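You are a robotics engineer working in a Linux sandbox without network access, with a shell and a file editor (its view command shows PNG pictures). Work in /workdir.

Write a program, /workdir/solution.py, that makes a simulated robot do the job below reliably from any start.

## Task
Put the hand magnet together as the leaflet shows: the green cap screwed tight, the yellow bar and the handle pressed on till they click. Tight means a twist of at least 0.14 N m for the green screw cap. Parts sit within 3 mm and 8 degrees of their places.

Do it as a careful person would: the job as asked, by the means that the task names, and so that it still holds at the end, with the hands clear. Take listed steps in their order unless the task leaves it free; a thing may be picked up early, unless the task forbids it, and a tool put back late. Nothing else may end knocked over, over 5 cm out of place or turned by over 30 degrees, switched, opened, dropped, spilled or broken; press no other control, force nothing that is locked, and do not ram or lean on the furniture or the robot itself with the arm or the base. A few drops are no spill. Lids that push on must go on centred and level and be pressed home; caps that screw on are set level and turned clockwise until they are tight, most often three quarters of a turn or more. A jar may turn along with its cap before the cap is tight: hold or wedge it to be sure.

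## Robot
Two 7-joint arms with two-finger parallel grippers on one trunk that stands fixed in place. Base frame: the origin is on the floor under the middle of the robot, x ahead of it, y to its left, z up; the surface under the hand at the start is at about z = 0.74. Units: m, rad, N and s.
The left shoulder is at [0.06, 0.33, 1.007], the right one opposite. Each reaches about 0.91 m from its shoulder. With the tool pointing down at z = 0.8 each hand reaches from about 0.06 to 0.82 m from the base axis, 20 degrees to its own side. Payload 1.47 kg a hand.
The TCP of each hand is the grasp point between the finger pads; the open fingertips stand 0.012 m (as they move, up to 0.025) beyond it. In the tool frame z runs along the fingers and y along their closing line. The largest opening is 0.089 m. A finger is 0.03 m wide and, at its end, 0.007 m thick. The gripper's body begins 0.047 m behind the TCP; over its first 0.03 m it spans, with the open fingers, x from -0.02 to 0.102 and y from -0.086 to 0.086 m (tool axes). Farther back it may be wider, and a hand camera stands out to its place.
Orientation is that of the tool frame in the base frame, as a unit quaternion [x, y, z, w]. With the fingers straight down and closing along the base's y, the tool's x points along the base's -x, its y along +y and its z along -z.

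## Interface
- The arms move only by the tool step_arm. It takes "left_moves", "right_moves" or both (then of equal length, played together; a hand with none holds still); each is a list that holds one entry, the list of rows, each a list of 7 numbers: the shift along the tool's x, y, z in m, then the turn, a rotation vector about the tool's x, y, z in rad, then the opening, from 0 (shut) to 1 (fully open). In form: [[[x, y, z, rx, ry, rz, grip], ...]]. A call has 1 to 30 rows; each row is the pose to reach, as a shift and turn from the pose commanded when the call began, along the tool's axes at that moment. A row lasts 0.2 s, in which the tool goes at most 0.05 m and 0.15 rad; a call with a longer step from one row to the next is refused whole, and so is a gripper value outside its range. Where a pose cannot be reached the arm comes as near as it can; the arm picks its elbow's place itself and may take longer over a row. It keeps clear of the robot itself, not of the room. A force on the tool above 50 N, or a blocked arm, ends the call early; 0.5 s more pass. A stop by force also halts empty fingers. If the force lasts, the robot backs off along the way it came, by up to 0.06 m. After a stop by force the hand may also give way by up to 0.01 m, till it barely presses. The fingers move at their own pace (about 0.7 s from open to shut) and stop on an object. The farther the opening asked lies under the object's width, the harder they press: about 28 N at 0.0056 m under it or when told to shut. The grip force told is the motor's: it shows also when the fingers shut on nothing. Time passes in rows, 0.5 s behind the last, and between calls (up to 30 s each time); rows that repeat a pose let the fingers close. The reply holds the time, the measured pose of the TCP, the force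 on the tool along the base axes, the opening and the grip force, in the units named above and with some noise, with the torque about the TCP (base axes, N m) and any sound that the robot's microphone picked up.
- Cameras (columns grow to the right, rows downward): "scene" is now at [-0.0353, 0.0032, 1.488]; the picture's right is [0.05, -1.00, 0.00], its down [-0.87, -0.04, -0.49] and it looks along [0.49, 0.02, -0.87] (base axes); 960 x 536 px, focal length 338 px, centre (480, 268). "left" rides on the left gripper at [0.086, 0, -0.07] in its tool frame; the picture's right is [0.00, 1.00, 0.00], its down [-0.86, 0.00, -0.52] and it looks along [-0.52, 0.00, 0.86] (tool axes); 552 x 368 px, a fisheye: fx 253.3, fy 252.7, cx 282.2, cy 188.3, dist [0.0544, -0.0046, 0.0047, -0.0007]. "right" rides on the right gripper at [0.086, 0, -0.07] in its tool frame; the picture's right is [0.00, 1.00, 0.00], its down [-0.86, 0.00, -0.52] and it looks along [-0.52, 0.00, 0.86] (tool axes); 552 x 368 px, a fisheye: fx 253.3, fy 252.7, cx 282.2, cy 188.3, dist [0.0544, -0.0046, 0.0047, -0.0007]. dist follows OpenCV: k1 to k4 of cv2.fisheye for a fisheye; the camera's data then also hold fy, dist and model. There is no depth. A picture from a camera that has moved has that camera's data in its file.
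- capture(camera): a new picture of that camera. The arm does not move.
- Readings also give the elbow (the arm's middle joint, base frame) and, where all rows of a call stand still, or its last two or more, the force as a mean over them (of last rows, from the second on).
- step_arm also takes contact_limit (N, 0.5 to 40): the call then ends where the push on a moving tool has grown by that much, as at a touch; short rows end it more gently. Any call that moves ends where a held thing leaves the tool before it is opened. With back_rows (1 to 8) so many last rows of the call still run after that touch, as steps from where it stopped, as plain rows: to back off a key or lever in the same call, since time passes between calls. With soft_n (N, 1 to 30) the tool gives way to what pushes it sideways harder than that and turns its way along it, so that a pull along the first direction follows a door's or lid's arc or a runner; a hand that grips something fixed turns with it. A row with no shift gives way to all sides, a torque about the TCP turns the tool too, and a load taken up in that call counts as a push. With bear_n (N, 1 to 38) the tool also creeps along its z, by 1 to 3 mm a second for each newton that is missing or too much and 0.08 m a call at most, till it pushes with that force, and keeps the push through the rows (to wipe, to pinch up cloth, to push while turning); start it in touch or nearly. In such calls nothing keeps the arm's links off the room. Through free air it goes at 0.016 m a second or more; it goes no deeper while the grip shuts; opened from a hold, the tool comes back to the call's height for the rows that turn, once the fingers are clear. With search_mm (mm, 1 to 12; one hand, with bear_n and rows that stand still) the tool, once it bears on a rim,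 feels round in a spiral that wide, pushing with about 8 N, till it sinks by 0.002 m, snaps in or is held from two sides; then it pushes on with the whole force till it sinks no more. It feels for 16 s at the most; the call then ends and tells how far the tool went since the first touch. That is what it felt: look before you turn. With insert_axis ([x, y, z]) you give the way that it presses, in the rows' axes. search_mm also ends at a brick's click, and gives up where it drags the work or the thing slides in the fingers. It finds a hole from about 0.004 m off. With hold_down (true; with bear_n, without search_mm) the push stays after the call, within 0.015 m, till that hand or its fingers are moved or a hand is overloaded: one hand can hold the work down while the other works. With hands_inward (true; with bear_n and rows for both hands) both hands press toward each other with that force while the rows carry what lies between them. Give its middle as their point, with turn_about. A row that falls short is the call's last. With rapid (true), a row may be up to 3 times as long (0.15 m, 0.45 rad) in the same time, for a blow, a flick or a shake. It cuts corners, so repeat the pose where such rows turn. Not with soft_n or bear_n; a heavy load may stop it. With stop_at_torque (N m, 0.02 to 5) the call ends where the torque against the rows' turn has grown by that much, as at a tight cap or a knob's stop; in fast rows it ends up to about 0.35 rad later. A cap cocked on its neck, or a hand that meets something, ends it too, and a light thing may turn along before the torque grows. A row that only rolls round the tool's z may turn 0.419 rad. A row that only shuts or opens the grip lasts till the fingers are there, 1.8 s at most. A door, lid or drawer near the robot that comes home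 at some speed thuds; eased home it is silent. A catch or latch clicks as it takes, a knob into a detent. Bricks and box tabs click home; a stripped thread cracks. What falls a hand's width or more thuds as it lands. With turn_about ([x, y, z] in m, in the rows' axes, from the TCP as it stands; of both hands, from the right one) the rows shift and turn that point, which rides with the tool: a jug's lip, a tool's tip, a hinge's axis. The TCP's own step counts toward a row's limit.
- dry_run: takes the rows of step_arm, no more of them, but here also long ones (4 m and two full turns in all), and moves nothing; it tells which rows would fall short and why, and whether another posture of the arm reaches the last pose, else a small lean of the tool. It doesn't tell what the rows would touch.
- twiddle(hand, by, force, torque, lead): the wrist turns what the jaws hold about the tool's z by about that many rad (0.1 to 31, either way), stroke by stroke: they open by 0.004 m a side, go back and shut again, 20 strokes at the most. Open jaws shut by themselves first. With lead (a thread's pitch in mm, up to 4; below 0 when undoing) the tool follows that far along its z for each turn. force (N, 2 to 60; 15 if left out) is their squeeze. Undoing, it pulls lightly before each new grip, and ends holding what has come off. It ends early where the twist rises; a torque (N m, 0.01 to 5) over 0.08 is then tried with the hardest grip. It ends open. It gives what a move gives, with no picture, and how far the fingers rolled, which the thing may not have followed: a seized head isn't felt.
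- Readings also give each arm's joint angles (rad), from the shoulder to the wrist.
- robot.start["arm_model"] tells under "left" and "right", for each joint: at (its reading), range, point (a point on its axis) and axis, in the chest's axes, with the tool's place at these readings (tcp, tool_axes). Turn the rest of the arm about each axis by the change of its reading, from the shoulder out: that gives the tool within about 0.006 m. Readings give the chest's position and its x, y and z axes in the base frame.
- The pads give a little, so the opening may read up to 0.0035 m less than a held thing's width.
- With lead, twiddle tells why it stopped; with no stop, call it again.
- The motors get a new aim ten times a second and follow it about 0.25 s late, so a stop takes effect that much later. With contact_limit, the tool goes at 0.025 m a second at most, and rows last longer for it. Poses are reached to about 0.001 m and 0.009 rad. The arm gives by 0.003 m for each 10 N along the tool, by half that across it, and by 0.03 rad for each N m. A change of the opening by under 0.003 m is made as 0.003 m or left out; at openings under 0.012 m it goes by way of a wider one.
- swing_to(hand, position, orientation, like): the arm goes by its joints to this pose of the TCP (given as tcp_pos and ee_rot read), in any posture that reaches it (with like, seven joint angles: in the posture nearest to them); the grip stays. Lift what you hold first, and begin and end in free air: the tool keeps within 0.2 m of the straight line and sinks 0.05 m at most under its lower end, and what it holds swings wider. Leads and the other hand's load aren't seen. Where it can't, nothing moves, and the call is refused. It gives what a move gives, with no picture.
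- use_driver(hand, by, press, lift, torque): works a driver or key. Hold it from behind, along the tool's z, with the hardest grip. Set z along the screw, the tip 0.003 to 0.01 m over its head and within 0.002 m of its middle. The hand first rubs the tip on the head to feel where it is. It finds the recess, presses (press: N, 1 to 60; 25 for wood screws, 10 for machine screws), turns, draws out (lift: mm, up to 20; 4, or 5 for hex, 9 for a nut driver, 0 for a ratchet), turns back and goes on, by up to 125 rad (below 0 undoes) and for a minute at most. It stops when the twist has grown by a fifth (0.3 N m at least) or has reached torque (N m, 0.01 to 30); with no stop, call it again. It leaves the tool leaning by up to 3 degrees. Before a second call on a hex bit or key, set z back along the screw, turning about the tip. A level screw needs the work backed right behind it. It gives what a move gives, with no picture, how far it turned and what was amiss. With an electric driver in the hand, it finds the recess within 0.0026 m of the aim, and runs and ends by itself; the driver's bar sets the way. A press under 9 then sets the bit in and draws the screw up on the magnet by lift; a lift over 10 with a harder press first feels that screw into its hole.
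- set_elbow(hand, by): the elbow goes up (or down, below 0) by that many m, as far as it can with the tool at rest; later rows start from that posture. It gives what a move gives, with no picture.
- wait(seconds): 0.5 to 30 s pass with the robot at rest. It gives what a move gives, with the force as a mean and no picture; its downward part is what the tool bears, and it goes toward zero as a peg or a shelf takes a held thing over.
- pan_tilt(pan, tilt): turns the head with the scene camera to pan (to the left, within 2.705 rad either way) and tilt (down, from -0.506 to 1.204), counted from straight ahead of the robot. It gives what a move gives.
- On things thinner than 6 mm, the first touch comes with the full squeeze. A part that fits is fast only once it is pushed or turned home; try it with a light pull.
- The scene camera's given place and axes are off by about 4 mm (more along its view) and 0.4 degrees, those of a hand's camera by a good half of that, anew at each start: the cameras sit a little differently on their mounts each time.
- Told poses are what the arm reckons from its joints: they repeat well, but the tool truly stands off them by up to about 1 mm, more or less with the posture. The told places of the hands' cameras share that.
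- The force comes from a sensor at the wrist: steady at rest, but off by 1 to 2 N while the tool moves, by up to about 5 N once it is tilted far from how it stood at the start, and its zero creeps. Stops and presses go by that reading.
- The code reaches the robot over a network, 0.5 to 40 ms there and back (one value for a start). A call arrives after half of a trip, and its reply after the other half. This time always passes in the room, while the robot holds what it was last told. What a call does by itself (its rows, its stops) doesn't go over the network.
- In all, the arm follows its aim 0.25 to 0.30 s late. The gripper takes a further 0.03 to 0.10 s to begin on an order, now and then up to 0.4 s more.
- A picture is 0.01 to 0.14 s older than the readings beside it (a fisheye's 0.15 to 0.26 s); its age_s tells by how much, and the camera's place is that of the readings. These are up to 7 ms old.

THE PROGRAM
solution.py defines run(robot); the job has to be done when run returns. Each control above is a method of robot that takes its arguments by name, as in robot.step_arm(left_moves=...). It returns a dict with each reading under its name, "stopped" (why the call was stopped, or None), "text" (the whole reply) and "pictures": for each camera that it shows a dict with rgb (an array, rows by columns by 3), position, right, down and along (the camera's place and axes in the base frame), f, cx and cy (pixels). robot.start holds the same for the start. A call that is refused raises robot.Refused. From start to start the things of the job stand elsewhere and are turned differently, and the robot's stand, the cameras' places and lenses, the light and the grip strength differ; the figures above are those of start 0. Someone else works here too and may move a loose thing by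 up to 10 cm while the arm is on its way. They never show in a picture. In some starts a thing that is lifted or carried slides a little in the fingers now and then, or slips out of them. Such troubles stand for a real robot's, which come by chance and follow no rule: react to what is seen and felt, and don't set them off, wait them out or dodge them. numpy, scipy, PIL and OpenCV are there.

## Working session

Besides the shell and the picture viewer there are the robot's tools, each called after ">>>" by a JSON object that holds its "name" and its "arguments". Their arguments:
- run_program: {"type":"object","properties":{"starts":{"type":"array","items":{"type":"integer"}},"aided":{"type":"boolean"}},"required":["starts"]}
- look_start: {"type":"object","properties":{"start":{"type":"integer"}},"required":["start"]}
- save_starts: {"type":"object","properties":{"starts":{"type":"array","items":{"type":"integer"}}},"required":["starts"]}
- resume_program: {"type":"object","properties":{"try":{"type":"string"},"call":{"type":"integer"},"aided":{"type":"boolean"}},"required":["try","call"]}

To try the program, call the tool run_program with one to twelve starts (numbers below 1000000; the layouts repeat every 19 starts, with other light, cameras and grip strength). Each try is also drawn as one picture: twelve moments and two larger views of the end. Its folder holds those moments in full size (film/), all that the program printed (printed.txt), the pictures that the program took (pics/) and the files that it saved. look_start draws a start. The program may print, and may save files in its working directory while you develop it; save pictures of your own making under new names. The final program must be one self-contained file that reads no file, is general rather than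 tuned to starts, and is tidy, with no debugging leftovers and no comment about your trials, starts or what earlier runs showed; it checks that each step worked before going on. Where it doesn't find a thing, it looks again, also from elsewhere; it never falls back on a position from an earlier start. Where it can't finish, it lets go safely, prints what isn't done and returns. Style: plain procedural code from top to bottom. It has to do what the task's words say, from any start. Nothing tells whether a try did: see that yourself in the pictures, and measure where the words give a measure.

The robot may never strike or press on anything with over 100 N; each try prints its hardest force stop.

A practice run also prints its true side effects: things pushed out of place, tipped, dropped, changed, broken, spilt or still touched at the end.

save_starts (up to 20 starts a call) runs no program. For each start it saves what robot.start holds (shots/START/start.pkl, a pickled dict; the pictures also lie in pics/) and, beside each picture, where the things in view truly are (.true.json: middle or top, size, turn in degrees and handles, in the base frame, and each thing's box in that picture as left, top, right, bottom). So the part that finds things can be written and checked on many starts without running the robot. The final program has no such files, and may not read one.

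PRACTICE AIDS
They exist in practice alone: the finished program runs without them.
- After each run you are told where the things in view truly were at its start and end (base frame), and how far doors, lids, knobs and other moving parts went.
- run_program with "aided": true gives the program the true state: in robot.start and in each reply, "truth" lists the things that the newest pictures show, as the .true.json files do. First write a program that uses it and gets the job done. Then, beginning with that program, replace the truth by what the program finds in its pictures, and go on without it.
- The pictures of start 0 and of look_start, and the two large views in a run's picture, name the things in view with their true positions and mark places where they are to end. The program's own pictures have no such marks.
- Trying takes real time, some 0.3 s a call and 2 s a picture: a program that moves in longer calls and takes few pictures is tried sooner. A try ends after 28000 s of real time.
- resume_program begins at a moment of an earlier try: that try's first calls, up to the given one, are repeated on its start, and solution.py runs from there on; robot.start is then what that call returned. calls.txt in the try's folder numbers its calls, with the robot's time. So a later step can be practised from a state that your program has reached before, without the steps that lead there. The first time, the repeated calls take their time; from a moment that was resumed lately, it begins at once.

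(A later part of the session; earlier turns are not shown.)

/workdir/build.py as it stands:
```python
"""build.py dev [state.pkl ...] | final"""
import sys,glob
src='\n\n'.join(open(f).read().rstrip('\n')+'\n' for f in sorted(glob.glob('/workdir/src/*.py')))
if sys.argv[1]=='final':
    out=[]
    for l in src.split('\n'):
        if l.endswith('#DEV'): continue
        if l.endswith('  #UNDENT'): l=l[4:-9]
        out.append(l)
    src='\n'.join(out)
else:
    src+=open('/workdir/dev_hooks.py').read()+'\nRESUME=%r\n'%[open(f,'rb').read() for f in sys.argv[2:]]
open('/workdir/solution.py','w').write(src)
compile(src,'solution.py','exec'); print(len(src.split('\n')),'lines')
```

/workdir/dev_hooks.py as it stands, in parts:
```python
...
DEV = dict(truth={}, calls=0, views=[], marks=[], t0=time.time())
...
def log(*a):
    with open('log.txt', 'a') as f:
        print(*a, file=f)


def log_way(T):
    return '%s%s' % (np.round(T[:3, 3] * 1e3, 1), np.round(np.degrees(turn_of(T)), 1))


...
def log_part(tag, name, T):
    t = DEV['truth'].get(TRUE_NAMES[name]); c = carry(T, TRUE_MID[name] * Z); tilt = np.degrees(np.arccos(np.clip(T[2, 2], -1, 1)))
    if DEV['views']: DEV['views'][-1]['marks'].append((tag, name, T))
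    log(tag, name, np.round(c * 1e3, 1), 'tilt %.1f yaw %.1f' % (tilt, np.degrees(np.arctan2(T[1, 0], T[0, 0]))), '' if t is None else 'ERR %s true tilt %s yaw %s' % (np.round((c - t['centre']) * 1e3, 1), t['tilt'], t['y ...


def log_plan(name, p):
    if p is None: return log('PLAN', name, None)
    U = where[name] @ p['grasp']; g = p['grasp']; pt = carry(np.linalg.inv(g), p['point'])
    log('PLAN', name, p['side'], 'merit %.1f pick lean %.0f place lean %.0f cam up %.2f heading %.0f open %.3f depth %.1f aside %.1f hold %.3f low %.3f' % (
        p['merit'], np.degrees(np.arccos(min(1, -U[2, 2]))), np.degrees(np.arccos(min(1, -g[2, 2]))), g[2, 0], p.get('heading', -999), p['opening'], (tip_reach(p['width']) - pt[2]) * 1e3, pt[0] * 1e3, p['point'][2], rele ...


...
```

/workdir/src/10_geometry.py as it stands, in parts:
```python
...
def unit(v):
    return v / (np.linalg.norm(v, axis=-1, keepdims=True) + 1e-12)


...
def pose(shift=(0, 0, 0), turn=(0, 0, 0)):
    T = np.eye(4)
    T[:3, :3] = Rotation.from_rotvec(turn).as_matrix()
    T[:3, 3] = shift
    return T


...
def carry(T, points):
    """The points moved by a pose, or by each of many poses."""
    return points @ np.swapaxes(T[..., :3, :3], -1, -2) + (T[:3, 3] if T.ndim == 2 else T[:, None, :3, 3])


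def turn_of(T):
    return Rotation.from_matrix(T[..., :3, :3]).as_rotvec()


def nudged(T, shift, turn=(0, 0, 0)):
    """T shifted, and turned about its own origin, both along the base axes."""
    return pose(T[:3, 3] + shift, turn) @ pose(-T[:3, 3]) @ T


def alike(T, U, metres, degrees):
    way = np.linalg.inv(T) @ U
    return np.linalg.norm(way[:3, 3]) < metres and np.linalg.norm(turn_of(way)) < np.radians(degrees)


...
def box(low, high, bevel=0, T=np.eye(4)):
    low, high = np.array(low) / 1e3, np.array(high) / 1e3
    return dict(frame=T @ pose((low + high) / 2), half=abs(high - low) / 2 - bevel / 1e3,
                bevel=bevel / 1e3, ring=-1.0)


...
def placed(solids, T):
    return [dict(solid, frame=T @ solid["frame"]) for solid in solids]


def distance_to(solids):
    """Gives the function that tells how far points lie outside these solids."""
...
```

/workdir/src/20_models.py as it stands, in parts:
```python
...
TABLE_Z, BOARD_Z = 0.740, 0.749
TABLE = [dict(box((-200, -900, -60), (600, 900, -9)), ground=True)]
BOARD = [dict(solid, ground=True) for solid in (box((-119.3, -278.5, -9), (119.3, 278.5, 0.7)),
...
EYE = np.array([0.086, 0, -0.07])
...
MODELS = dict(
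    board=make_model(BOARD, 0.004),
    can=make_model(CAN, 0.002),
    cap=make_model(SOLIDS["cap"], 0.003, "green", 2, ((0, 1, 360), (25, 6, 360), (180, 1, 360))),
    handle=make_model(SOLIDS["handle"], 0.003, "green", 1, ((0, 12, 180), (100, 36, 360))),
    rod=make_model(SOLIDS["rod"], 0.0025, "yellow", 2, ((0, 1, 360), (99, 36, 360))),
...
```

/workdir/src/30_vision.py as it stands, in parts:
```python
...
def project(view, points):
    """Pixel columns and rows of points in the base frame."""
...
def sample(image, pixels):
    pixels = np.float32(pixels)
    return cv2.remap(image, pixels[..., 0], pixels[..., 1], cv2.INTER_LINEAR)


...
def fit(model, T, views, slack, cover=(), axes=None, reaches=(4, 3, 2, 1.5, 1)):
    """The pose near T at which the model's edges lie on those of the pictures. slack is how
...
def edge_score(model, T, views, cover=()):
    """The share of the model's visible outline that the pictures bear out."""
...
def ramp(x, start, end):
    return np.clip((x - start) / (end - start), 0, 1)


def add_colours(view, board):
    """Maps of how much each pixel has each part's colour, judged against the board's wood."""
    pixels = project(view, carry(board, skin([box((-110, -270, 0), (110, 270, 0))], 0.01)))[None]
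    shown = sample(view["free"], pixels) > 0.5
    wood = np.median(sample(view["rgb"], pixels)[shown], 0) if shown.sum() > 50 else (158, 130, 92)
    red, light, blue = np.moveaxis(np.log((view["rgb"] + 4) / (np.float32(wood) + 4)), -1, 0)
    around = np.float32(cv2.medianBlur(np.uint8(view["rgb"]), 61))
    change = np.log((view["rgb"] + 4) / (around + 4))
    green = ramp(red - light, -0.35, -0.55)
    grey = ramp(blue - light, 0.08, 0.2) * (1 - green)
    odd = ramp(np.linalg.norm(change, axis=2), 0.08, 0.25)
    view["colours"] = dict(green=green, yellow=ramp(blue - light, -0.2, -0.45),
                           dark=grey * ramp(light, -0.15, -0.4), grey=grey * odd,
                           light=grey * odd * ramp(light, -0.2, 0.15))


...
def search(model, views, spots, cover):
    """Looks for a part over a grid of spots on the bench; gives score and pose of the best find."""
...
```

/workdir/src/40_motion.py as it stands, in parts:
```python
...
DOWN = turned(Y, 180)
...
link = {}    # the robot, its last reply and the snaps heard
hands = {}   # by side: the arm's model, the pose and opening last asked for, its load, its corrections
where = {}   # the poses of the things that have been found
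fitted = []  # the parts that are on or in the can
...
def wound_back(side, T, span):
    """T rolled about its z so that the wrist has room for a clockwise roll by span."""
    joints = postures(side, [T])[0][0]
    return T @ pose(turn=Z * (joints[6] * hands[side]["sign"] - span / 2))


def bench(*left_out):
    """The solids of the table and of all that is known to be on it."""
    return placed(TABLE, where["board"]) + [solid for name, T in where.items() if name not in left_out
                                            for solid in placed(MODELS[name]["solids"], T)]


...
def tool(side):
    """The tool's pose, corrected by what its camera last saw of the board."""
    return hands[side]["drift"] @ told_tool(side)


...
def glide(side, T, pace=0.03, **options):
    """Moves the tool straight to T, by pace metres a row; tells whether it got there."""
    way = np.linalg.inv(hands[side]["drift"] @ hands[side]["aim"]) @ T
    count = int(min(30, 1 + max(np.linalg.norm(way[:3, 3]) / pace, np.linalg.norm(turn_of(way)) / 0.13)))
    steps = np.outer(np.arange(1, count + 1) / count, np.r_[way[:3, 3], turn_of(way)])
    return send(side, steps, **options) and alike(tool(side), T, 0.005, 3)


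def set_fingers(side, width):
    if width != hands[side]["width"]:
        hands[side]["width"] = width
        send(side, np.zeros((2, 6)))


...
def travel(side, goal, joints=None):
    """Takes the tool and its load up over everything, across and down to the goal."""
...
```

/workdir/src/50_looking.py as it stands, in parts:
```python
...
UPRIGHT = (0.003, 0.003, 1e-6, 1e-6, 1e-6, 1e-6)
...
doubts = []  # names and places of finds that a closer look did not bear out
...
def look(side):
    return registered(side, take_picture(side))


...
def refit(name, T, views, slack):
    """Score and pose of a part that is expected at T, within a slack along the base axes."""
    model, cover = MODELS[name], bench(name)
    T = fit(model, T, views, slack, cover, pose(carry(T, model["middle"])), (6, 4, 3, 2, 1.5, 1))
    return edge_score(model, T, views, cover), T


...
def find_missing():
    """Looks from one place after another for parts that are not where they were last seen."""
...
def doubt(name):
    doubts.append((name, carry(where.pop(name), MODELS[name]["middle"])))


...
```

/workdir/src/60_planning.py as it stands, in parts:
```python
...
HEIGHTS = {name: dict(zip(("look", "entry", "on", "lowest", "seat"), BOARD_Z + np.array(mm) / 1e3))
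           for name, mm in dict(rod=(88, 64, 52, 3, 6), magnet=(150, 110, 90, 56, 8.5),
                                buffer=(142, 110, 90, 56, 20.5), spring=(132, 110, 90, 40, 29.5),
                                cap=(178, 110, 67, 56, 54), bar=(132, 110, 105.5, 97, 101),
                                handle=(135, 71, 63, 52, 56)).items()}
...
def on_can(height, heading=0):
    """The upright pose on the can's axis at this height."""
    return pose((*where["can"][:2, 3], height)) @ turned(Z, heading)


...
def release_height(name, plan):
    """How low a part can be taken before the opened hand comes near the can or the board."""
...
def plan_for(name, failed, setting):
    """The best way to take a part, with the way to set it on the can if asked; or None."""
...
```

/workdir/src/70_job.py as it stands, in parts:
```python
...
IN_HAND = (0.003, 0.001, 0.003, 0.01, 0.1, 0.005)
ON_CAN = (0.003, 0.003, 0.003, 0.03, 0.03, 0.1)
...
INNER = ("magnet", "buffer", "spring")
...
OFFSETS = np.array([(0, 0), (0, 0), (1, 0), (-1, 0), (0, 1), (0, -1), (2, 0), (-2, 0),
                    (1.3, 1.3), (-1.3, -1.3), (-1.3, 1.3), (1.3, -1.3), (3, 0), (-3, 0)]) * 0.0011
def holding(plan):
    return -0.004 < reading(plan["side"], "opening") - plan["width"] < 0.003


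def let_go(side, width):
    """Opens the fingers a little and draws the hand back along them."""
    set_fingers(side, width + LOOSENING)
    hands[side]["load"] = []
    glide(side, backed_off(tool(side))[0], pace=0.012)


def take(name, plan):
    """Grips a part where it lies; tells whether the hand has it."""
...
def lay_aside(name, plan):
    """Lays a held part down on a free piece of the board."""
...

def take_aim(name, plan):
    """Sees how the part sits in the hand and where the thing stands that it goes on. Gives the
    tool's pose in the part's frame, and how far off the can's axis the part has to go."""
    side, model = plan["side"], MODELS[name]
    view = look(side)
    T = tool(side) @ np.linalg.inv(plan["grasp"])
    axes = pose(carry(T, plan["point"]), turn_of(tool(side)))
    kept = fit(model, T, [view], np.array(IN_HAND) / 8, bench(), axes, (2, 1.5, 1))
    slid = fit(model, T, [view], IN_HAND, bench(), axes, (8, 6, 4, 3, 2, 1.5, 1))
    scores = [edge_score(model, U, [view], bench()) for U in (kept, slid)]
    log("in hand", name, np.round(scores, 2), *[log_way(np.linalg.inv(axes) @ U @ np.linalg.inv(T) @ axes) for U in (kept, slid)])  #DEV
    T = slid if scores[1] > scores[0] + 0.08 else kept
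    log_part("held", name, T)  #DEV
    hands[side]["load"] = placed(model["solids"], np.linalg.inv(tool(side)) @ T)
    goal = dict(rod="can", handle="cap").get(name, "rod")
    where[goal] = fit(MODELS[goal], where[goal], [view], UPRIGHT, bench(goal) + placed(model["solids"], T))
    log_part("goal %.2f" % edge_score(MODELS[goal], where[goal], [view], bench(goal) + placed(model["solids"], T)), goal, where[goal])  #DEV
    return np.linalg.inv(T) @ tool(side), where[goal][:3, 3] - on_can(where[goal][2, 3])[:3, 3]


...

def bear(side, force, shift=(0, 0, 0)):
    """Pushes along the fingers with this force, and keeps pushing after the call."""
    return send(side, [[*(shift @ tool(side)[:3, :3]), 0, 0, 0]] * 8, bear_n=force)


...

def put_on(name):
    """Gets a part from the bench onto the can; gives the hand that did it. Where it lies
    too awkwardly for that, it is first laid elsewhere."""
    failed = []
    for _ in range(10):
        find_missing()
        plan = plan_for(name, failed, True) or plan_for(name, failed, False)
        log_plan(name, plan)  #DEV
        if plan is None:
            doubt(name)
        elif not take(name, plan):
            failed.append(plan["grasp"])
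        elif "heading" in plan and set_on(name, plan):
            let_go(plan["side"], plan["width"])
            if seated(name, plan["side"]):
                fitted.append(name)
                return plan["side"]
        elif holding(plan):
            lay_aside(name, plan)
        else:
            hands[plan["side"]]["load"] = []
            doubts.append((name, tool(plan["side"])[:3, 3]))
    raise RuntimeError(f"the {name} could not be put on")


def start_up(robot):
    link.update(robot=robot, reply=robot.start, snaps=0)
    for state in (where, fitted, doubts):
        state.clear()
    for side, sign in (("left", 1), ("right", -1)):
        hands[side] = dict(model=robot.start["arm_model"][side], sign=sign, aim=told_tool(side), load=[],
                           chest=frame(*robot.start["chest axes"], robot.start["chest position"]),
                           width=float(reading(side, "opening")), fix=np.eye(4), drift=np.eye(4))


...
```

```bash
cd /workdir; export OMP_NUM_THREADS=1; python - <<'E'
p='src/20_models.py'; s=open(p).read()
s=s.replace("box((-200, -900, -60)","box((-212, -900, -60)")
open(p,'w').write(s)
p='src/30_vision.py'; s=open(p).read()
s=s.replace("""                           light=grey * odd * ramp(light, -0.2, 0.15))""","""                           light=grey * odd * ramp(light, -0.2, 0.15), black=ramp(light, -1.15, -1.55))
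    view["light"] = light  #DEV""")
open(p,'w').write(s)

p='src/70_job.py'; s=open(p).read()
a=s.index('def take_aim('); b=s.index('def bear(')
s=s[:a]+'''def receiver(name):
    """The thing that a part goes on or into, and the middle of its top."""
    goal = dict(rod="can", handle="cap").get(name, "rod")
    return goal, carry(where[goal], Z * MODELS[goal]["skin"][:, 2].max())


def beside_load(name, side, T):
    """T, shifted so that the held part doesn't hide the thing that it goes on."""
    toward = unit((carry(T, EYE) - receiver(name)[1]) * (X + Y))
    for shift in (0, 0.012, 0.024, 0.036, -0.03, -0.06):
        sight = np.linspace(carry(T, EYE) + shift * toward, receiver(name)[1], 40)
        if distance_to(placed(hands[side]["load"], nudged(T, shift * toward)))(sight).min() > 0.005:
            return nudged(T, shift * toward)
    return T


def take_aim(name, plan):
    """Sees how the part sits in the hand and where the thing stands that it goes on. Gives the
    tool's pose in the part's frame, and how far off the can's axis the part has to go."""
    side, model, goal = plan["side"], MODELS[name], receiver(name)[0]
    view = look(side)
    T = tool(side) @ np.linalg.inv(plan["grasp"])
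    axes = pose(carry(T, plan["point"]), turn_of(tool(side)))
    kept = fit(model, T, [view], np.array(IN_HAND) / 8, bench(), axes, (2, 1.5, 1))
    slid = fit(model, T, [view], IN_HAND, bench(), axes, (8, 6, 4, 3, 2, 1.5, 1))
    scores = [edge_score(model, U, [view], bench()) for U in (kept, slid)]
    log("in hand", name, np.round(scores, 2), *[log_way(np.linalg.inv(axes) @ U @ np.linalg.inv(T) @ axes) for U in (kept, slid)])  #DEV
    T = slid if scores[1] > scores[0] + 0.08 else kept
    log_part("held", name, T)  #DEV
    hands[side]["load"] = placed(model["solids"], np.linalg.inv(tool(side)) @ T)
    cover = bench(goal) + placed(model["solids"], T)
    seen = fit(MODELS[goal], where[goal], [view], UPRIGHT, cover)
    log_part("goal %.2f" % edge_score(MODELS[goal], seen, [view], cover), goal, seen)  #DEV
    if edge_score(MODELS[goal], seen, [view], cover) > 0.3:
        where[goal] = seen
    return np.linalg.inv(T) @ tool(side), where[goal][:3, 3] - on_can(where[goal][2, 3])[:3, 3]


def set_on(name, plan):
    """Takes the held part to the can and lowers it into place; tells whether it went on."""
    side, heights, grasp, aside = plan["side"], HEIGHTS[name], plan["grasp"], np.zeros(3)

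    def at(height, shift):
        return nudged(on_can(height, plan["heading"]), shift) @ grasp

    if not travel(side, at(heights["look"], aside), plan["set_joints"]):
        return False
    for ahead, across in OFFSETS:
        for _ in range(3):
            glide(side, at(heights["look"], aside), pace=0.015)
            glide(side, beside_load(name, side, at(heights["look"], aside)))
            if not holding(plan):
                return False
            before, (grasp, aside) = grasp, take_aim(name, plan)
            if alike(before, grasp, 0.005, 3):
                break
        sideways = unit(np.cross(Z, carry(at(0, 0), EYE) - on_can(0)[:3, 3]))
        shift = aside + ahead * np.cross(sideways, Z) + across * sideways
        low = release_height(name, dict(plan, grasp=grasp))
        glide(side, at(heights["look"], shift))
        glide(side, at(heights["entry"] + 0.015, shift), pace=0.005, contact_limit=4)
        glide(side, at(max(low, heights["on"] - 0.012), shift), pace=0.0015, contact_limit=3)
        foot = (tool(side) @ np.linalg.inv(grasp))[2, 3]
        log("thread", name, ahead, across, "foot %.4f low %.4f" % (foot, low))  #DEV
        if foot < heights["on"] and holding(plan):
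            if not link["reply"]["stopped"]:
                glide(side, at(low, shift * (name not in INNER)), pace=0.002, contact_limit=3)
            return True
    return False


def colour_at(view, colour, points):
    return np.median(sample(view["colours"][colour], project(view, points)[None]))


def seated(name, plan):
    """Looks at the can from above; tells whether the part has come to its seat there."""
    side, seat = plan["side"], on_can(HEIGHTS[name]["seat"], plan["heading"])
    set_fingers(side, 0.066)
    travel(side, wound_back(side, on_can(0.98 if name == "handle" else 0.92) @ DOWN, 4.5 * (name == "cap")))
    view = look(side)
    score, T = refit(name, seat, [view], ON_CAN)
    log_part("sitting %.2f" % score, name, T)  #DEV
    there = score > 0.3 and alike(T, seat, 0.011, 20)
    if name in ("magnet", "buffer"):
        shaft = where["rod"][:3, 3] + np.outer((0.04, 0.045, 0.05, 0.055), Z)
        ring = seat[:3, 3] + 0.01 * Z + np.outer((-0.011, -0.009, 0.009, 0.011), view["pose"][:3, 0])
        log("ring", name, colour_at(view, "yellow", shaft), colour_at(view, "yellow", ring), np.median(sample(view["light"], project(view, ring)[None])))  #DEV
        there = colour_at(view, "yellow" if name == "magnet" else "black", ring) < 0.5
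        if colour_at(view, "yellow", shaft) < 0.3:
            where[name] = refit(name, on_can(BOARD_Z + 0.064), [view], ON_CAN)[1]
            return False
    if there:
        where[name] = seat if name in INNER else pose((*T[:2, 3], seat[2, 3]), turn_of(T) * Z)
        if name in ("rod", "cap", *INNER):
            where["rod"] = fit(MODELS["rod"], where["rod"], [view], UPRIGHT, bench("rod"))
    return there


'''+s[b:]
a=s.index('def put_on('); b=s.index('def start_up(')
s=s[:a]+'''def deliver(name, plan):
    """Brings a held part to its seat, or else lays it aside; tells whether it is seated."""
    side = plan["side"]
    if "heading" in plan and set_on(name, plan):
        let_go(side, plan["width"])
        return seated(name, plan)
    if holding(plan):
        lay_aside(name, plan)
        return False
    hands[side]["load"] = []
    doubts.append((name, tool(side)[:3, 3]))
    log("LOST", name, tool(side)[:3, 3])  #DEV
    return "heading" in plan and seated(name, plan)


def put_on(name):
    """Gets a part from the bench onto the can; gives the hand that did it. Where it lies
    too awkwardly for that, it is first laid elsewhere."""
    failed = []
    for _ in range(10):
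        find_missing()
        plan = plan_for(name, failed, True) or plan_for(name, failed, False)
        log_plan(name, plan)  #DEV
        if plan is None:
            doubt(name)
        elif not take(name, plan):
            failed.append(plan["grasp"])
        elif deliver(name, plan):
            fitted.append(name)
            return plan["side"]
    raise RuntimeError(f"the {name} could not be put on")


'''+s[b:]
open(p,'w').write(s)

p='src/40_motion.py'; s=open(p).read()
s=s.replace('''    way = np.linalg.inv(hands[side]["drift"] @ hands[side]["aim"]) @ T
''','''    way = np.linalg.inv(hands[side]["drift"] @ hands[side]["aim"]) @ T
    if alike(way, np.eye(4), 0.0001, 0.05):
        return True
''')
open(p,'w').write(s)
E
python build.py dev
```

```text
1398 lines
```

>>> {"name": "run_program", "arguments": {"starts": [19,20,21,22,23,24,25,26,27,28], "aided": true}}

```text
start 19: the program ran to its end; ended at 515 s after 299 calls; force stops 0; side effects: none; picture: runs/016_start19/film.png
truly, at the start (base frame, m): brass pull rod middle [0.381, -0.059, 0.801], turned 48.0 degrees; ring magnet middle [0.27, 0.191, 0.746], turned -127.0 degrees; buffer ring middle [0.343, 0.323, 0.753], turned -99.0 degrees; return spring middle [0.397, 0.21, 0.765], turned -88.0 degrees; green screw cap middle [0.467, -0.111, 0.757], turned 12.0 degrees; yellow release bar middle [0.313, -0.111, 0.757], turned -170.0 degrees; bow handle middle [0.382, -0.213, 0.764], turned -139.0 degrees; magnet can middle [0.44, 0.08, 0.782], turned -90.0 degrees; magnet work board middle [0.41, 0.08, 0.754], turned -90.0 degrees; hand magnet leaflet middle [0.712, 0.159, 0.873], turned -100.0 degrees; bright steel tab middle [0.575, -0.381, 0.764], turned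 -90.0 degrees; black plastic sleeve middle [0.575, -0.417, 0.761], turned -90.0 degrees; black plastic sleeve middle [0.625, -0.399, 0.761], turned -90.0 degrees; rusty reject tab middle [0.575, -0.453, 0.764], turned -90.0 degrees; bright steel tab middle [0.625, -0.435, 0.764], turned -90.0 degrees
truly, at the end (base frame, m): brass pull rod middle [0.442, 0.08, 0.807], turned 73.0 degrees; green screw cap middle [0.442, 0.081, 0.811], turned 1.0 degrees; yellow release bar middle [0.442, 0.08, 0.86], turned -90.0 degrees; bow handle middle [0.442, 0.081, 0.862], turned 90.0 degrees; bright steel tab middle [0.575, -0.489, 0.764], turned -90.0 degrees; rusty reject tab middle [0.575, -0.453, 0.764], turned -90.0 degrees

start 20: the program ran to its end; ended at 792 s after 442 calls; force stops 0; side effects: none; picture: runs/016_start20/film.png
truly, at the start (base frame, m): brass pull rod middle [0.253, 0.193, 0.745], turned -144.0 degrees; ring magnet middle [0.41, 0.321, 0.755], turned 16.0 degrees; buffer ring middle [0.506, 0.304, 0.753], turned -158.0 degrees; return spring middle [0.477, 0.186, 0.765], turned -144.0 degrees; green screw cap middle [0.336, 0.024, 0.756], turned 44.0 degrees; yellow release bar middle [0.361, -0.126, 0.757], turned -109.0 degrees; bow handle middle [0.501, -0.076, 0.769], turned -171.0 degrees; magnet can middle [0.49, 0.08, 0.782], turned -90.0 degrees; magnet work board middle [0.46, 0.08, 0.754], turned -90.0 degrees; hand magnet leaflet middle [0.768, -0.006, 0.873], turned -102.0 degrees
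truly, at the end (base frame, m): brass pull rod middle [0.493, 0.08, 0.807], turned -110.0 degrees; green screw cap middle [0.492, 0.08, 0.811], turned 83.0 degrees; yellow release bar middle [0.493, 0.08, 0.86], turned 91.0 degrees; bow handle middle [0.492, 0.08, 0.862], turned 90.0 degrees

start 21: the program ran to its end; ended at 686 s after 413 calls; force stops 0; side effects: none; picture: runs/016_start21/film.png
truly, at the start (base frame, m): brass pull rod middle [0.375, 0.147, 0.801], turned -105.0 degrees; ring magnet middle [0.401, 0.32, 0.755], turned 69.0 degrees; buffer ring middle [0.25, 0.041, 0.744], turned -24.0 degrees; return spring middle [0.456, 0.024, 0.765], turned -22.0 degrees; green screw cap middle [0.463, -0.126, 0.757], turned -75.0 degrees; yellow release bar middle [0.312, 0.213, 0.757], turned 60.0 degrees; bow handle middle [0.366, -0.05, 0.769], turned 107.0 degrees; magnet can middle [0.44, 0.08, 0.782], turned -90.0 degrees; magnet work board middle [0.41, 0.08, 0.754], turned -90.0 degrees; bright steel tab middle [0.575, -0.381, 0.764], turned -90.0 degrees; hand magnet leaflet middle [0.724, 0.058, 0.873], turned -77.0 degrees; black plastic sleeve middle [0.575, -0.417, 0.761], turned -90.0 degrees; black plastic sleeve middle [0.625, -0.399, 0.761], turned -90.0 degrees; rusty reject tab middle [0.575, -0.453, 0.764], turned -90.0 degrees; bright steel tab middle [0.625, -0.435, 0.764], turned -90.0 degrees; bright steel tab middle [0.575, -0.489, 0.764], turned -90.0 degrees
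truly, at the end (base frame, m): green screw cap middle [0.442, 0.081, 0.811], turned -82.0 degrees; yellow release bar middle [0.442, 0.081, 0.86], turned 90.0 degrees; bow handle middle [0.442, 0.081, 0.862], turned 90.0 degrees; bright steel tab middle [0.575, -0.489, 0.764], turned -90.0 degrees

start 22: the program ran to its end; ended at 631 s after 358 calls; force stops 0; side effects: none; picture: runs/016_start22/film.png
truly, at the start (base frame, m): brass pull rod middle [0.369, 0.4, 0.752], turned -171.0 degrees; ring magnet middle [0.467, 0.277, 0.755], turned 70.0 degrees; buffer ring middle [0.37, 0.099, 0.753], turned 165.0 degrees; return spring middle [0.467, -0.032, 0.765], turned 142.0 degrees; green screw cap middle [0.332, 0.006, 0.757], turned -106.0 degrees; yellow release bar middle [0.274, -0.09, 0.748], turned 102.0 degrees; bow handle middle [0.45, -0.219, 0.764], turned 10.0 degrees; magnet can middle [0.44, 0.03, 0.782], turned -90.0 degrees; magnet work board middle [0.41, 0.03, 0.754], turned -90.0 degrees; hand magnet leaflet middle [0.686, -0.026, 0.873], turned -98.0 degrees; bright steel tab middle [0.575, -0.431, 0.764], turned -90.0 degrees
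truly, at the end (base frame, m): brass pull rod middle [0.441, 0.03, 0.807], turned 93.0 degrees; green screw cap middle [0.442, 0.029, 0.811], turned -90.0 degrees; yellow release bar middle [0.441, 0.03, 0.86], turned 90.0 degrees; bow handle middle [0.442, 0.029, 0.862], turned 90.0 degrees; bright steel tab middle [0.575, -0.539, 0.764], turned -90.0 degrees; rusty reject tab middle [0.575, -0.503, 0.764], turned -90.0 degrees; black plastic sleeve middle [0.575, -0.467, 0.761], turned -90.0 degrees

start 23: the program ran to its end; ended at 607 s after 396 calls; force stops 0; side effects: none; picture: runs/016_start23/film.png
truly, at the start (base frame, m): brass pull rod middle [0.464, -0.089, 0.801], turned 161.0 degrees; ring magnet middle [0.386, 0.029, 0.754], turned -62.0 degrees; buffer ring middle [0.355, 0.213, 0.744], turned 175.0 degrees; return spring middle [0.519, -0.059, 0.765], turned 54.0 degrees; green screw cap middle [0.569, -0.176, 0.757], turned -117.0 degrees; yellow release bar middle [0.375, -0.127, 0.748], turned 87.0 degrees; bow handle middle [0.489, 0.14, 0.77], turned 89.0 degrees; magnet can middle [0.54, 0.03, 0.782], turned -90.0 degrees; magnet work board middle [0.51, 0.03, 0.754], turned -90.0 degrees; hand magnet leaflet middle [0.771, 0.106, 0.873], turned -92.0 degrees
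truly, at the end (base frame, m): brass pull rod middle [0.543, 0.032, 0.807], turned 169.0 degrees; ring magnet middle [0.542, 0.033, 0.764], turned 28.0 degrees; buffer ring middle [0.542, 0.032, 0.774], turned 168.0 degrees; return spring middle [0.544, 0.033, 0.795], turned 78.0 degrees; green screw cap middle [0.542, 0.032, 0.811], turned -122.0 degrees; yellow release bar middle [0.543, 0.032, 0.86], turned 90.0 degrees; bow handle middle [0.542, 0.032, 0.862], turned 91.0 degrees

start 24: the program ran to its end; ended at 1178 s after 693 calls; force stops 0; side effects: none; picture: runs/016_start24/film.png
truly, at the start (base frame, m): brass pull rod middle [0.422, 0.105, 0.801], turned 38.0 degrees; ring magnet middle [0.419, 0.299, 0.755], turned 132.0 degrees; buffer ring middle [0.248, 0.18, 0.744], turned 143.0 degrees; return spring middle [0.267, -0.121, 0.748], turned 91.0 degrees; green screw cap middle [0.286, 0.059, 0.756], turned 15.0 degrees; yellow release bar middle [0.262, -0.042, 0.748], turned 23.0 degrees; bow handle middle [0.438, -0.141, 0.771], turned -97.0 degrees; magnet can middle [0.44, 0.03, 0.782], turned -90.0 degrees; magnet work board middle [0.41, 0.03, 0.754], turned -90.0 degrees; hand magnet leaflet middle [0.714, -0.011, 0.873], turned -76.0 degrees
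truly, at the end (base frame, m): brass pull rod middle [0.443, 0.03, 0.807], turned 29.0 degrees; green screw cap middle [0.442, 0.03, 0.811], turned 21.0 degrees; yellow release bar middle [0.443, 0.03, 0.86], turned 90.0 degrees; bow handle middle [0.442, 0.03, 0.862], turned 90.0 degrees; bright steel tab middle [0.575, -0.539, 0.764], turned -90.0 degrees; rusty reject tab middle [0.575, -0.503, 0.764], turned -90.0 degrees; black plastic sleeve middle [0.575, -0.467, 0.761], turned -90.0 degrees

start 25: the program ran to its end; ended at 523 s after 314 calls; force stops 0; side effects: none; picture: runs/016_start25/film.png
truly, at the start (base frame, m): brass pull rod middle [0.474, -0.225, 0.801], turned 92.0 degrees; ring magnet middle [0.425, 0.038, 0.755], turned -90.0 degrees; buffer ring middle [0.507, 0.027, 0.753], turned -108.0 degrees; return spring middle [0.534, 0.08, 0.765], turned -98.0 degrees; green screw cap middle [0.547, -0.295, 0.757], turned 121.0 degrees; yellow release bar middle [0.455, -0.094, 0.757], turned 100.0 degrees; bow handle middle [0.437, -0.314, 0.765], turned 4.0 degrees; magnet can middle [0.54, -0.07, 0.782], turned -90.0 degrees; magnet work board middle [0.51, -0.07, 0.754], turned -90.0 degrees; hand magnet leaflet middle [0.8, -0.116, 0.873], turned -79.0 degrees; bright steel tab middle [0.675, -0.531, 0.764], turned -90.0 degrees
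truly, at the end (base frame, m): brass pull rod middle [0.543, -0.069, 0.807], turned 113.0 degrees; ring magnet middle [0.542, -0.069, 0.764], turned -111.0 degrees; buffer ring middle [0.543, -0.068, 0.774], turned -128.0 degrees; return spring middle [0.544, -0.069, 0.795], turned -96.0 degrees; green screw cap middle [0.542, -0.069, 0.811], turned 131.0 degrees; yellow release bar middle [0.543, -0.069, 0.86], turned 90.0 degrees; bow handle middle [0.542, -0.069, 0.862], turned 90.0 degrees

start 26: the program ran to its end; ended at 772 s after 447 calls; force stops 0; side effects: none; picture: runs/016_start26/film.png
truly, at the start (base frame, m): brass pull rod middle [0.377, 0.006, 0.801], turned 180.0 degrees; ring magnet middle [0.375, 0.096, 0.755], turned 58.0 degrees; buffer ring middle [0.409, -0.054, 0.753], turned 78.0 degrees; return spring middle [0.367, 0.186, 0.765], turned 156.0 degrees; green screw cap middle [0.52, -0.14, 0.757], turned -90.0 degrees; yellow release bar middle [0.315, -0.142, 0.748], turned -165.0 degrees; bow handle middle [0.434, -0.127, 0.769], turned 124.0 degrees; magnet can middle [0.49, -0.02, 0.782], turned -90.0 degrees; magnet work board middle [0.46, -0.02, 0.754], turned -90.0 degrees; hand magnet leaflet middle [0.788, -0.005, 0.873], turned -72.0 degrees
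truly, at the end (base frame, m): brass pull rod middle [0.492, -0.02, 0.807], turned 167.0 degrees; green screw cap middle [0.492, -0.019, 0.811], turned 165.0 degrees; yellow release bar middle [0.44, 0.232, 0.759], turned 107.0 degrees; bow handle middle [0.435, -0.127, 0.769], turned 125.0 degrees
solution.py:1353: RuntimeWarning: invalid value encountered in arccos
  p['merit'], np.degrees(np.arccos(min(1, -U[2, 2]))), np.degrees(np.arccos(min(1, -g[2, 2]))), g[2, 0], p.get('heading', -999), p['opening'], (tip_reach(p['width']) - pt[2]) * 1e3, pt[0] * 1e3, p['point'][2], release_height(name, p)), p['joints'], p.get('set_joints'))
Not done: the bar could not be put on

start 27: the program ran to its end; ended at 856 s after 505 calls; force stops 0; side effects: none; picture: runs/016_start27/film.png
truly, at the start (base frame, m): brass pull rod middle [0.353, -0.016, 0.801], turned -12.0 degrees; ring magnet middle [0.392, 0.14, 0.755], turned 120.0 degrees; buffer ring middle [0.336, -0.206, 0.752], turned -81.0 degrees; return spring middle [0.393, 0.21, 0.765], turned 180.0 degrees; green screw cap middle [0.492, -0.11, 0.757], turned 71.0 degrees; yellow release bar middle [0.478, 0.045, 0.757], turned 9.0 degrees; bow handle middle [0.414, -0.281, 0.767], turned 50.0 degrees; magnet can middle [0.49, -0.02, 0.782], turned -90.0 degrees; magnet work board middle [0.46, -0.02, 0.754], turned -90.0 degrees; hand magnet leaflet middle [0.781, -0.04, 0.873], turned -106.0 degrees
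truly, at the end (base frame, m): brass pull rod middle [0.492, -0.018, 0.807], turned -36.0 degrees; green screw cap middle [0.492, -0.018, 0.811], turned 164.0 degrees; yellow release bar middle [0.492, -0.018, 0.86], turned 91.0 degrees; bow handle middle [0.492, -0.019, 0.862], turned -89.0 degrees

start 28: the program ran to its end; ended at 1024 s after 588 calls; force stops 0; side effects: none; picture: runs/016_start28/film.png
truly, at the start (base frame, m): brass pull rod middle [0.531, 0.441, 0.751], turned 178.0 degrees; ring magnet middle [0.476, 0.019, 0.755], turned -19.0 degrees; buffer ring middle [0.599, 0.137, 0.753], turned -90.0 degrees; return spring middle [0.386, -0.031, 0.756], turned -40.0 degrees; green screw cap middle [0.621, -0.103, 0.757], turned -114.0 degrees; yellow release bar middle [0.473, -0.057, 0.757], turned 93.0 degrees; bow handle middle [0.441, -0.161, 0.764], turned -34.0 degrees; magnet can middle [0.59, 0.08, 0.782], turned -90.0 degrees; magnet work board middle [0.56, 0.08, 0.754], turned -90.0 degrees
truly, at the end (base frame, m): brass pull rod middle [0.593, 0.081, 0.807], turned 163.0 degrees; ring magnet middle [0.592, 0.081, 0.764], turned -44.0 degrees; buffer ring middle [0.592, 0.082, 0.774], turned 166.0 degrees; return spring middle [0.592, 0.082, 0.795], turned -82.0 degrees; green screw cap middle [0.592, 0.081, 0.811], turned -3.0 degrees; yellow release bar middle [0.593, 0.081, 0.86], turned 90.0 degrees; bow handle middle [0.592, 0.082, 0.862], turned 91.0 degrees
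```

```bash
cd /workdir; cat > digest.py <<'E'
"""digest.py RUN [starts]: one line per part with what happened"""
import sys,glob,re,os
run=sys.argv[1]
ds=sorted(glob.glob(f'runs/{run}_start*'),key=lambda d:int(d.split('start')[1]))
if len(sys.argv)>2: ds=[d for d in ds if d.split('start')[1] in sys.argv[2:]]
for d in ds:
    s=int(d.split('start')[1]); print('---',s,'layout',s%19)
    if not os.path.exists(d+'/log.txt'): continue
    cur=[]
    for l in open(d+'/log.txt'):
        w=l.split()
        if not w: continue
        if l.startswith('====='): 
            if cur: print('  ',' '.join(cur))
            cur=[w[1].upper()+'@'+w[4]]
        elif l.startswith('PLAN'):
            if w[2]=='None': cur.append('NOPLAN')
            else: cur.append('[%s %s/%s%s]'%(w[2][0],w[7],w[10],'' if w[15]!='-999' else ' aside'))
        elif l.startswith('search'): cur.append('s:%s%s'%(w[2][:3],w[1][1:]))
        elif l.startswith('there') and float(w[1])<.45: cur.append('there'+w[1][1:])
        elif l.startswith('neighbour') and float(w[2])<.3: cur.append('nb:%s%s'%(w[1][:3],w[2][1:]))
        elif l.startswith('in hand'):
            a,b=map(float,re.findall(r'[\d.]+',l.split(']')[0])); 
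            if max(a,b)<.45 or b>a+.08: cur.append('hand%.2f/%.2f'%(a,b))
        elif l.startswith('goal') and float(w[1])<.4: cur.append('goal'+w[1][1:])
        elif l.startswith('thread'): cur.append('t'+w[5][2:5])
        elif l.startswith('sitting') and w[2] not in ('magnet','buffer'): cur.append('sit'+w[1][1:])
        elif l.startswith('ring'): cur.append('ring%.1f/%.1f/%.2f'%tuple(map(float,w[2:5])))
        elif l.startswith('over'): cur.append('cap'+re.search(r'([\d.]+) *\] tilt ([\d.]+)',l).expand(r'\1/\2'))
        elif l.startswith('heading'): cur.append('h%.0f'%float(w[2]))
        elif l.startswith(('LOST','REFUSED','unsnapped','Runtime','NOTE')): cur.append(w[0] if w[0]!='NOTE' else '_'.join(w[1:]))
        elif l.startswith('    #'):
            if ' snap' in l: cur.append('SNAP'+''.join(re.findall(r"bear_n': (\d+)",l)))
            for k in ('thud','crack','click','clatter'):
                if k in l: cur.append(k.upper())
            if 'stopped' in l and 'the torque' in l: cur.append('TQ')
            elif 'stopped' in l and 'changed by as much' not in l: cur.append('STOP(%s)'%l.split('stopped')[1].strip()[:70])
        elif l.startswith('END'): cur.append('END'+w[2])
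    print('  ',' '.join(cur))
E
python digest.py 016
```

```text
--- 19 layout 0
   s:cap.80 s:han.70 s:rod.81 s:bar.61 s:mag.78 s:buf.83 s:spr.47
   ROD@34 [l 0/0] t788 sit.59
   MAGNET@61 [r 0/0] t826 ring1.0/0.0/-1.78
   BUFFER@87 [l 0/0] t827 ring1.0/0.0/-0.76
   SPRING@113 [l 0/0] t827 sit.63
   CAP@139 [r 0/0] t808 sit.74 cap815.2/0.3 TQ cap811.4/0.2
   BAR@200 [l 0/90] hand0.57/0.67 t851 sit.56 h-89 h0 SNAP24
   HANDLE@247 [l 2/100] hand0.38/0.56 t818 hand0.39/0.57 t805 sit.68 h42 h1 SNAP24 END763s
--- 20 layout 1
   s:cap.76 s:han.70 s:rod.72 s:bar.57 s:mag.83 s:buf.84 s:spr.69
   ROD@34 [r 13/120 aside] there.38 s:rod.67 [l 53/45] t788 sit.56
   MAGNET@90 [l 0/0] t827 ring1.0/0.0/-1.26
   BUFFER@115 [l 0/0] t826 ring1.0/0.0/-0.35
   SPRING@140 [l 0/0] hand0.39/0.53 t826 sit.62
   CAP@174 [l 8/15] there.09 s:cap.77 [l 0/0] t807 sit.70 cap815.1/0.8 TQ cap810.8/1.2
   BAR@253 [l 0/90] REFUSED s:bar.63 [l 0/90] hand0.52/0.68 t851 sit.69 h-74 h-1 SNAP24
   HANDLE@331 [r 3/100] REFUSED s:han.61 [r 3/100] REFUSED s:han.62 [r 3/100] t806 sit.68 h-30 h-0 SNAP31 END1061s
--- 21 layout 2
   s:cap.77 s:han.66 s:rod.80 s:bar.65 s:mag.87 s:buf.77 s:spr.68
   ROD@34 [l 0/0] t789 sit.49
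   MAGNET@61 [l 0/0] t827 ring1.0/0.0/-1.57
   BUFFER@86 [r 0/0] t826 ring1.0/0.0/-0.63
   SPRING@112 [l 0/0] hand0.51/0.60 hand0.50/0.59 t854 hand0.47/0.58 t855 hand0.49/0.59 t854 hand0.50/0.61 t854 hand0.50/0.59 t854 hand0.51/0.60 hand0.50/0.60 t855 t855 hand0.47/0.62 t826 sit.63
   CAP@190 [r 0/0] t807 sit.67 cap815.5/0.7 TQ cap811.5/0.7
   BAR@251 [l 15/75] there.07 s:bar.58 [l 15/75] t856 t851 sit.58 h-59 h-1 SNAP17
   HANDLE@324 [l 3/100] REFUSED s:han.64 [l 3/100] hand0.45/0.55 t817 t817 hand0.46/0.55 t806 sit.66 h45 h0 SNAP24 END962s
--- 22 layout 3
   s:cap.80 s:han.53 s:rod.60 s:bar.68 s:mag.80 s:buf.76 s:spr.65
   ROD@34 [l 53/45] t788 sit.45
   MAGNET@60 [l 0/0] there.05 s:mag.80 [l 0/0] goal.31 t827 ring1.0/0.0/-1.45
   BUFFER@104 [l 0/0] t826 ring1.0/0.0/-0.50
   SPRING@129 [r 0/0] nb:cap.17 hand0.53/0.63 hand0.46/0.57 t827 sit.57
   CAP@160 s:cap.70 [l 0/0] hand0.44/0.60 t806 sit.63 cap814.7/0.6 TQ cap811./0.5
   BAR@234 [r 15/75] t850 sit.61 h-90 h-0 SNAP24
   HANDLE@281 [r 18/90] REFUSED s:han.55 [r 3/100] goal.00 t806 sit.65 h-60 h-0 SNAP24 END867s
--- 23 layout 4
   s:cap.80 s:han.59 s:rod.77 s:bar.67 s:mag.85 s:buf.75 s:spr.68
   ROD@34 [r 0/0] t788 sit.62
   MAGNET@60 [l 14/30] hand0.56/0.75 hand0.52/0.68 t827 ring1.0/0.0/-2.02
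   BUFFER@91 [l 0/0] t826 ring1.0/0.0/-0.97
   SPRING@116 [r 0/0] hand0.40/0.60 hand0.43/0.56 hand0.41/0.60 t853 hand0.39/0.58 hand0.38/0.55 t856 hand0.40/0.55 t858 hand0.43/0.58 hand0.42/0.59 t854 hand0.43/0.62 t853 hand0.43/0.60 t853 hand0.44/0.60 t853 hand0.44/0.59 t853 hand0.39/0.62 t853 hand0.42/0.57 t853 hand0.44/0.61 t853 hand0.43/0.60 t853 hand0.44/0.57 hand0.43/0.58 t853 hand0.44/0.54 t826 sit.58
   CAP@243 [r 0/0] hand0.63/0.72 t812 sit.76 cap815.6/0.5 TQ cap811.5/0.3
   BAR@303 [r 15/75] t849 sit.70 h15 h1 SNAP17
   HANDLE@349 [r 1/100] t806 sit.62 h-16 h1 SNAP31 END904s
--- 24 layout 5
   s:cap.78 s:han.72 s:rod.81 s:bar.73 s:mag.87 s:buf.76 s:spr.45
   ROD@34 [l 0/0] t788 sit.58
   MAGNET@61 [l 0/0] t826 ring1.0/0.0/-1.55
   BUFFER@86 [r 0/0] t826 ring1.0/0.0/-0.67
   SPRING@112 [l 0/90] hand0.48/0.68 t852 hand0.48/0.68 t853 hand0.47/0.68 t853 hand0.48/0.67 t827 sit.52
   CAP@157 [l 8/15] hand0.51/0.65 t807 sit.72 cap814.8/0.5 TQ cap810.9/0.8
   BAR@217 [l 0/90 aside] s:bar.59 [r 0/90] REFUSED s:bar.55 [r 0/90] REFUSED s:bar.30 s:bar.33 s:bar.15 s:bar.34 s:bar.24 s:bar.07 s:bar.28 s:bar.61 [r 0/90] REFUSED s:bar.63 [r 0/90] REFUSED s:bar.62 [r 0/90] REFUSED s:bar.20 s:bar.12 s:bar.33 s:bar.31 s:bar.00 s:bar.23 s:bar.30 s:bar.58 [l 3/75] there.41 hand0.49/0.74 hand0.49/0.70 t856 hand0.48/0.70 t857 hand0.47/0.70 t850 sit.65 h-60 h0 SNAP24
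   HANDLE@642 [r 4/100] goal.35 t806 sit.66 h-75 h-1 SNAP24 END1363s
--- 25 layout 6
   s:cap.78 s:han.58 s:rod.78 s:bar.56 s:mag.86 s:buf.83 s:spr.75
   ROD@34 [r 0/0] t788 sit.43
   MAGNET@60 [r 0/0] goal.39 t826 ring1.0/0.0/-1.99
   BUFFER@85 [r 0/0] t826 ring1.0/0.0/-0.74
   SPRING@110 [l 0/0] t826 sit.57
   CAP@137 [r 0/0] t808 sit.67 cap814.2/0.3 TQ cap810.4/0.5
   BAR@198 [r 3/75] there.00 s:bar.57 [r 15/105] t850 sit.57 h15 h0 SNAP24
   HANDLE@267 [r 18/90] t806 sit.63 h31 h-0 SNAP31 END784s
--- 26 layout 7
   s:cap.82 s:han.64 s:rod.82 s:bar.70 s:mag.85 s:buf.85 s:spr.65
   ROD@34 [r 0/0] t789 sit.56
   MAGNET@60 [l 0/0] t826 ring1.0/0.0/-1.52
   BUFFER@86 [r 0/0] hand0.43/0.43 t826 ring1.0/0.0/-0.46
   SPRING@112 [l 0/0] there.40 hand0.54/0.65 hand0.48/0.63 hand0.52/0.64 t853 hand0.52/0.63 t826 sit.68
   CAP@151 [r 0/0] t810 sit.74 cap814.9/1.6 TQ cap810.9/1.4
   BAR@212 [l 0/90 aside] s:bar.58 [l 0/90] REFUSED REFUSED THUD s:bar.54 [l 0/180 aside] there.41 REFUSED THUD s:bar.62 [l 8/0] there.24 s:bar.60 [l 0/180 aside] REFUSED THUD s:bar.62 [l 8/0] there.13 s:bar.59 [l 0/nan aside] REFUSED THUD s:bar.48 [l 3/60] there.23 s:bar.57 [l 0/180 aside] REFUSED THUD s:bar.50 [l 21/60] there.20 RuntimeError: END969s
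--- 27 layout 8
   s:cap.79 s:han.57 s:rod.86 s:bar.66 s:mag.85 s:buf.76 s:spr.65
   ROD@34 [r 0/0] t788 sit.49
   MAGNET@60 [l 0/0] t826 ring1.0/0.0/-1.51
   BUFFER@86 [l 22/15] hand0.40/0.50 t826 ring1.0/0.0/-0.55
   SPRING@112 [l 0/0] hand0.36/0.66 hand0.46/0.64 hand0.38/0.66 t853 hand0.40/0.66 hand0.35/0.64 hand0.35/0.62 t854 hand0.38/0.64 t854 hand0.36/0.63 t826 sit.58
   CAP@168 [r 0/0] t812 sit.68 cap814.8/2.0 TQ cap811.3/1.1
   BAR@229 [l 0/90] there.33 there.00 s:bar.68 [l 0/90] there.22 s:bar.08 s:bar.09 s:bar.02 s:bar.04 s:bar.03 s:bar.00 s:bar.02 s:bar.62 [l 0/90] there.19 s:bar.65 [r 0/90 aside] s:bar.59 [r 15/75] t850 sit.68 h47 h0 SNAP17
   HANDLE@458 [r 14/90] t807 sit.68 h75 h-0 SNAP31 END1064s
--- 28 layout 9
   s:cap.85 s:han.58 s:rod.77 s:bar.63 s:mag.84 s:buf.83 s:spr.61
   ROD@34 [l 54/45] t789 sit.63
   MAGNET@60 [l 0/0] t826 ring1.0/0.0/-1.37
   BUFFER@85 [l 0/0] there.30 there.08 s:buf.78 [l 0/0] there.12 s:buf.54 s:buf.39 s:buf.25 s:buf.41 s:buf.19 s:buf.15 s:buf.42 s:buf.78 [l 0/0] there.15 s:buf.77 [l 0/0] there.08 s:buf.36 s:buf.33 s:buf.21 s:buf.41 s:buf.26 s:buf.36 s:buf.25 s:buf.77 [l 0/0] hand0.52/0.61 t826 ring1.0/0.0/-0.58
   SPRING@378 [l 0/0] hand0.45/0.58 t827 sit.57
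   CAP@404 [r 0/0] there.04 s:cap.79 [r 0/0] t811 sit.69 cap814.6/1.5 TQ cap811./1.1
   BAR@484 [r 0/90] t850 sit.61 h15 h0 SNAP24
   HANDLE@530 [r 8/100] t820 t819 t819 goal.39 t820 goal.39 t807 sit.68 h-1 SNAP24 END1186s
```

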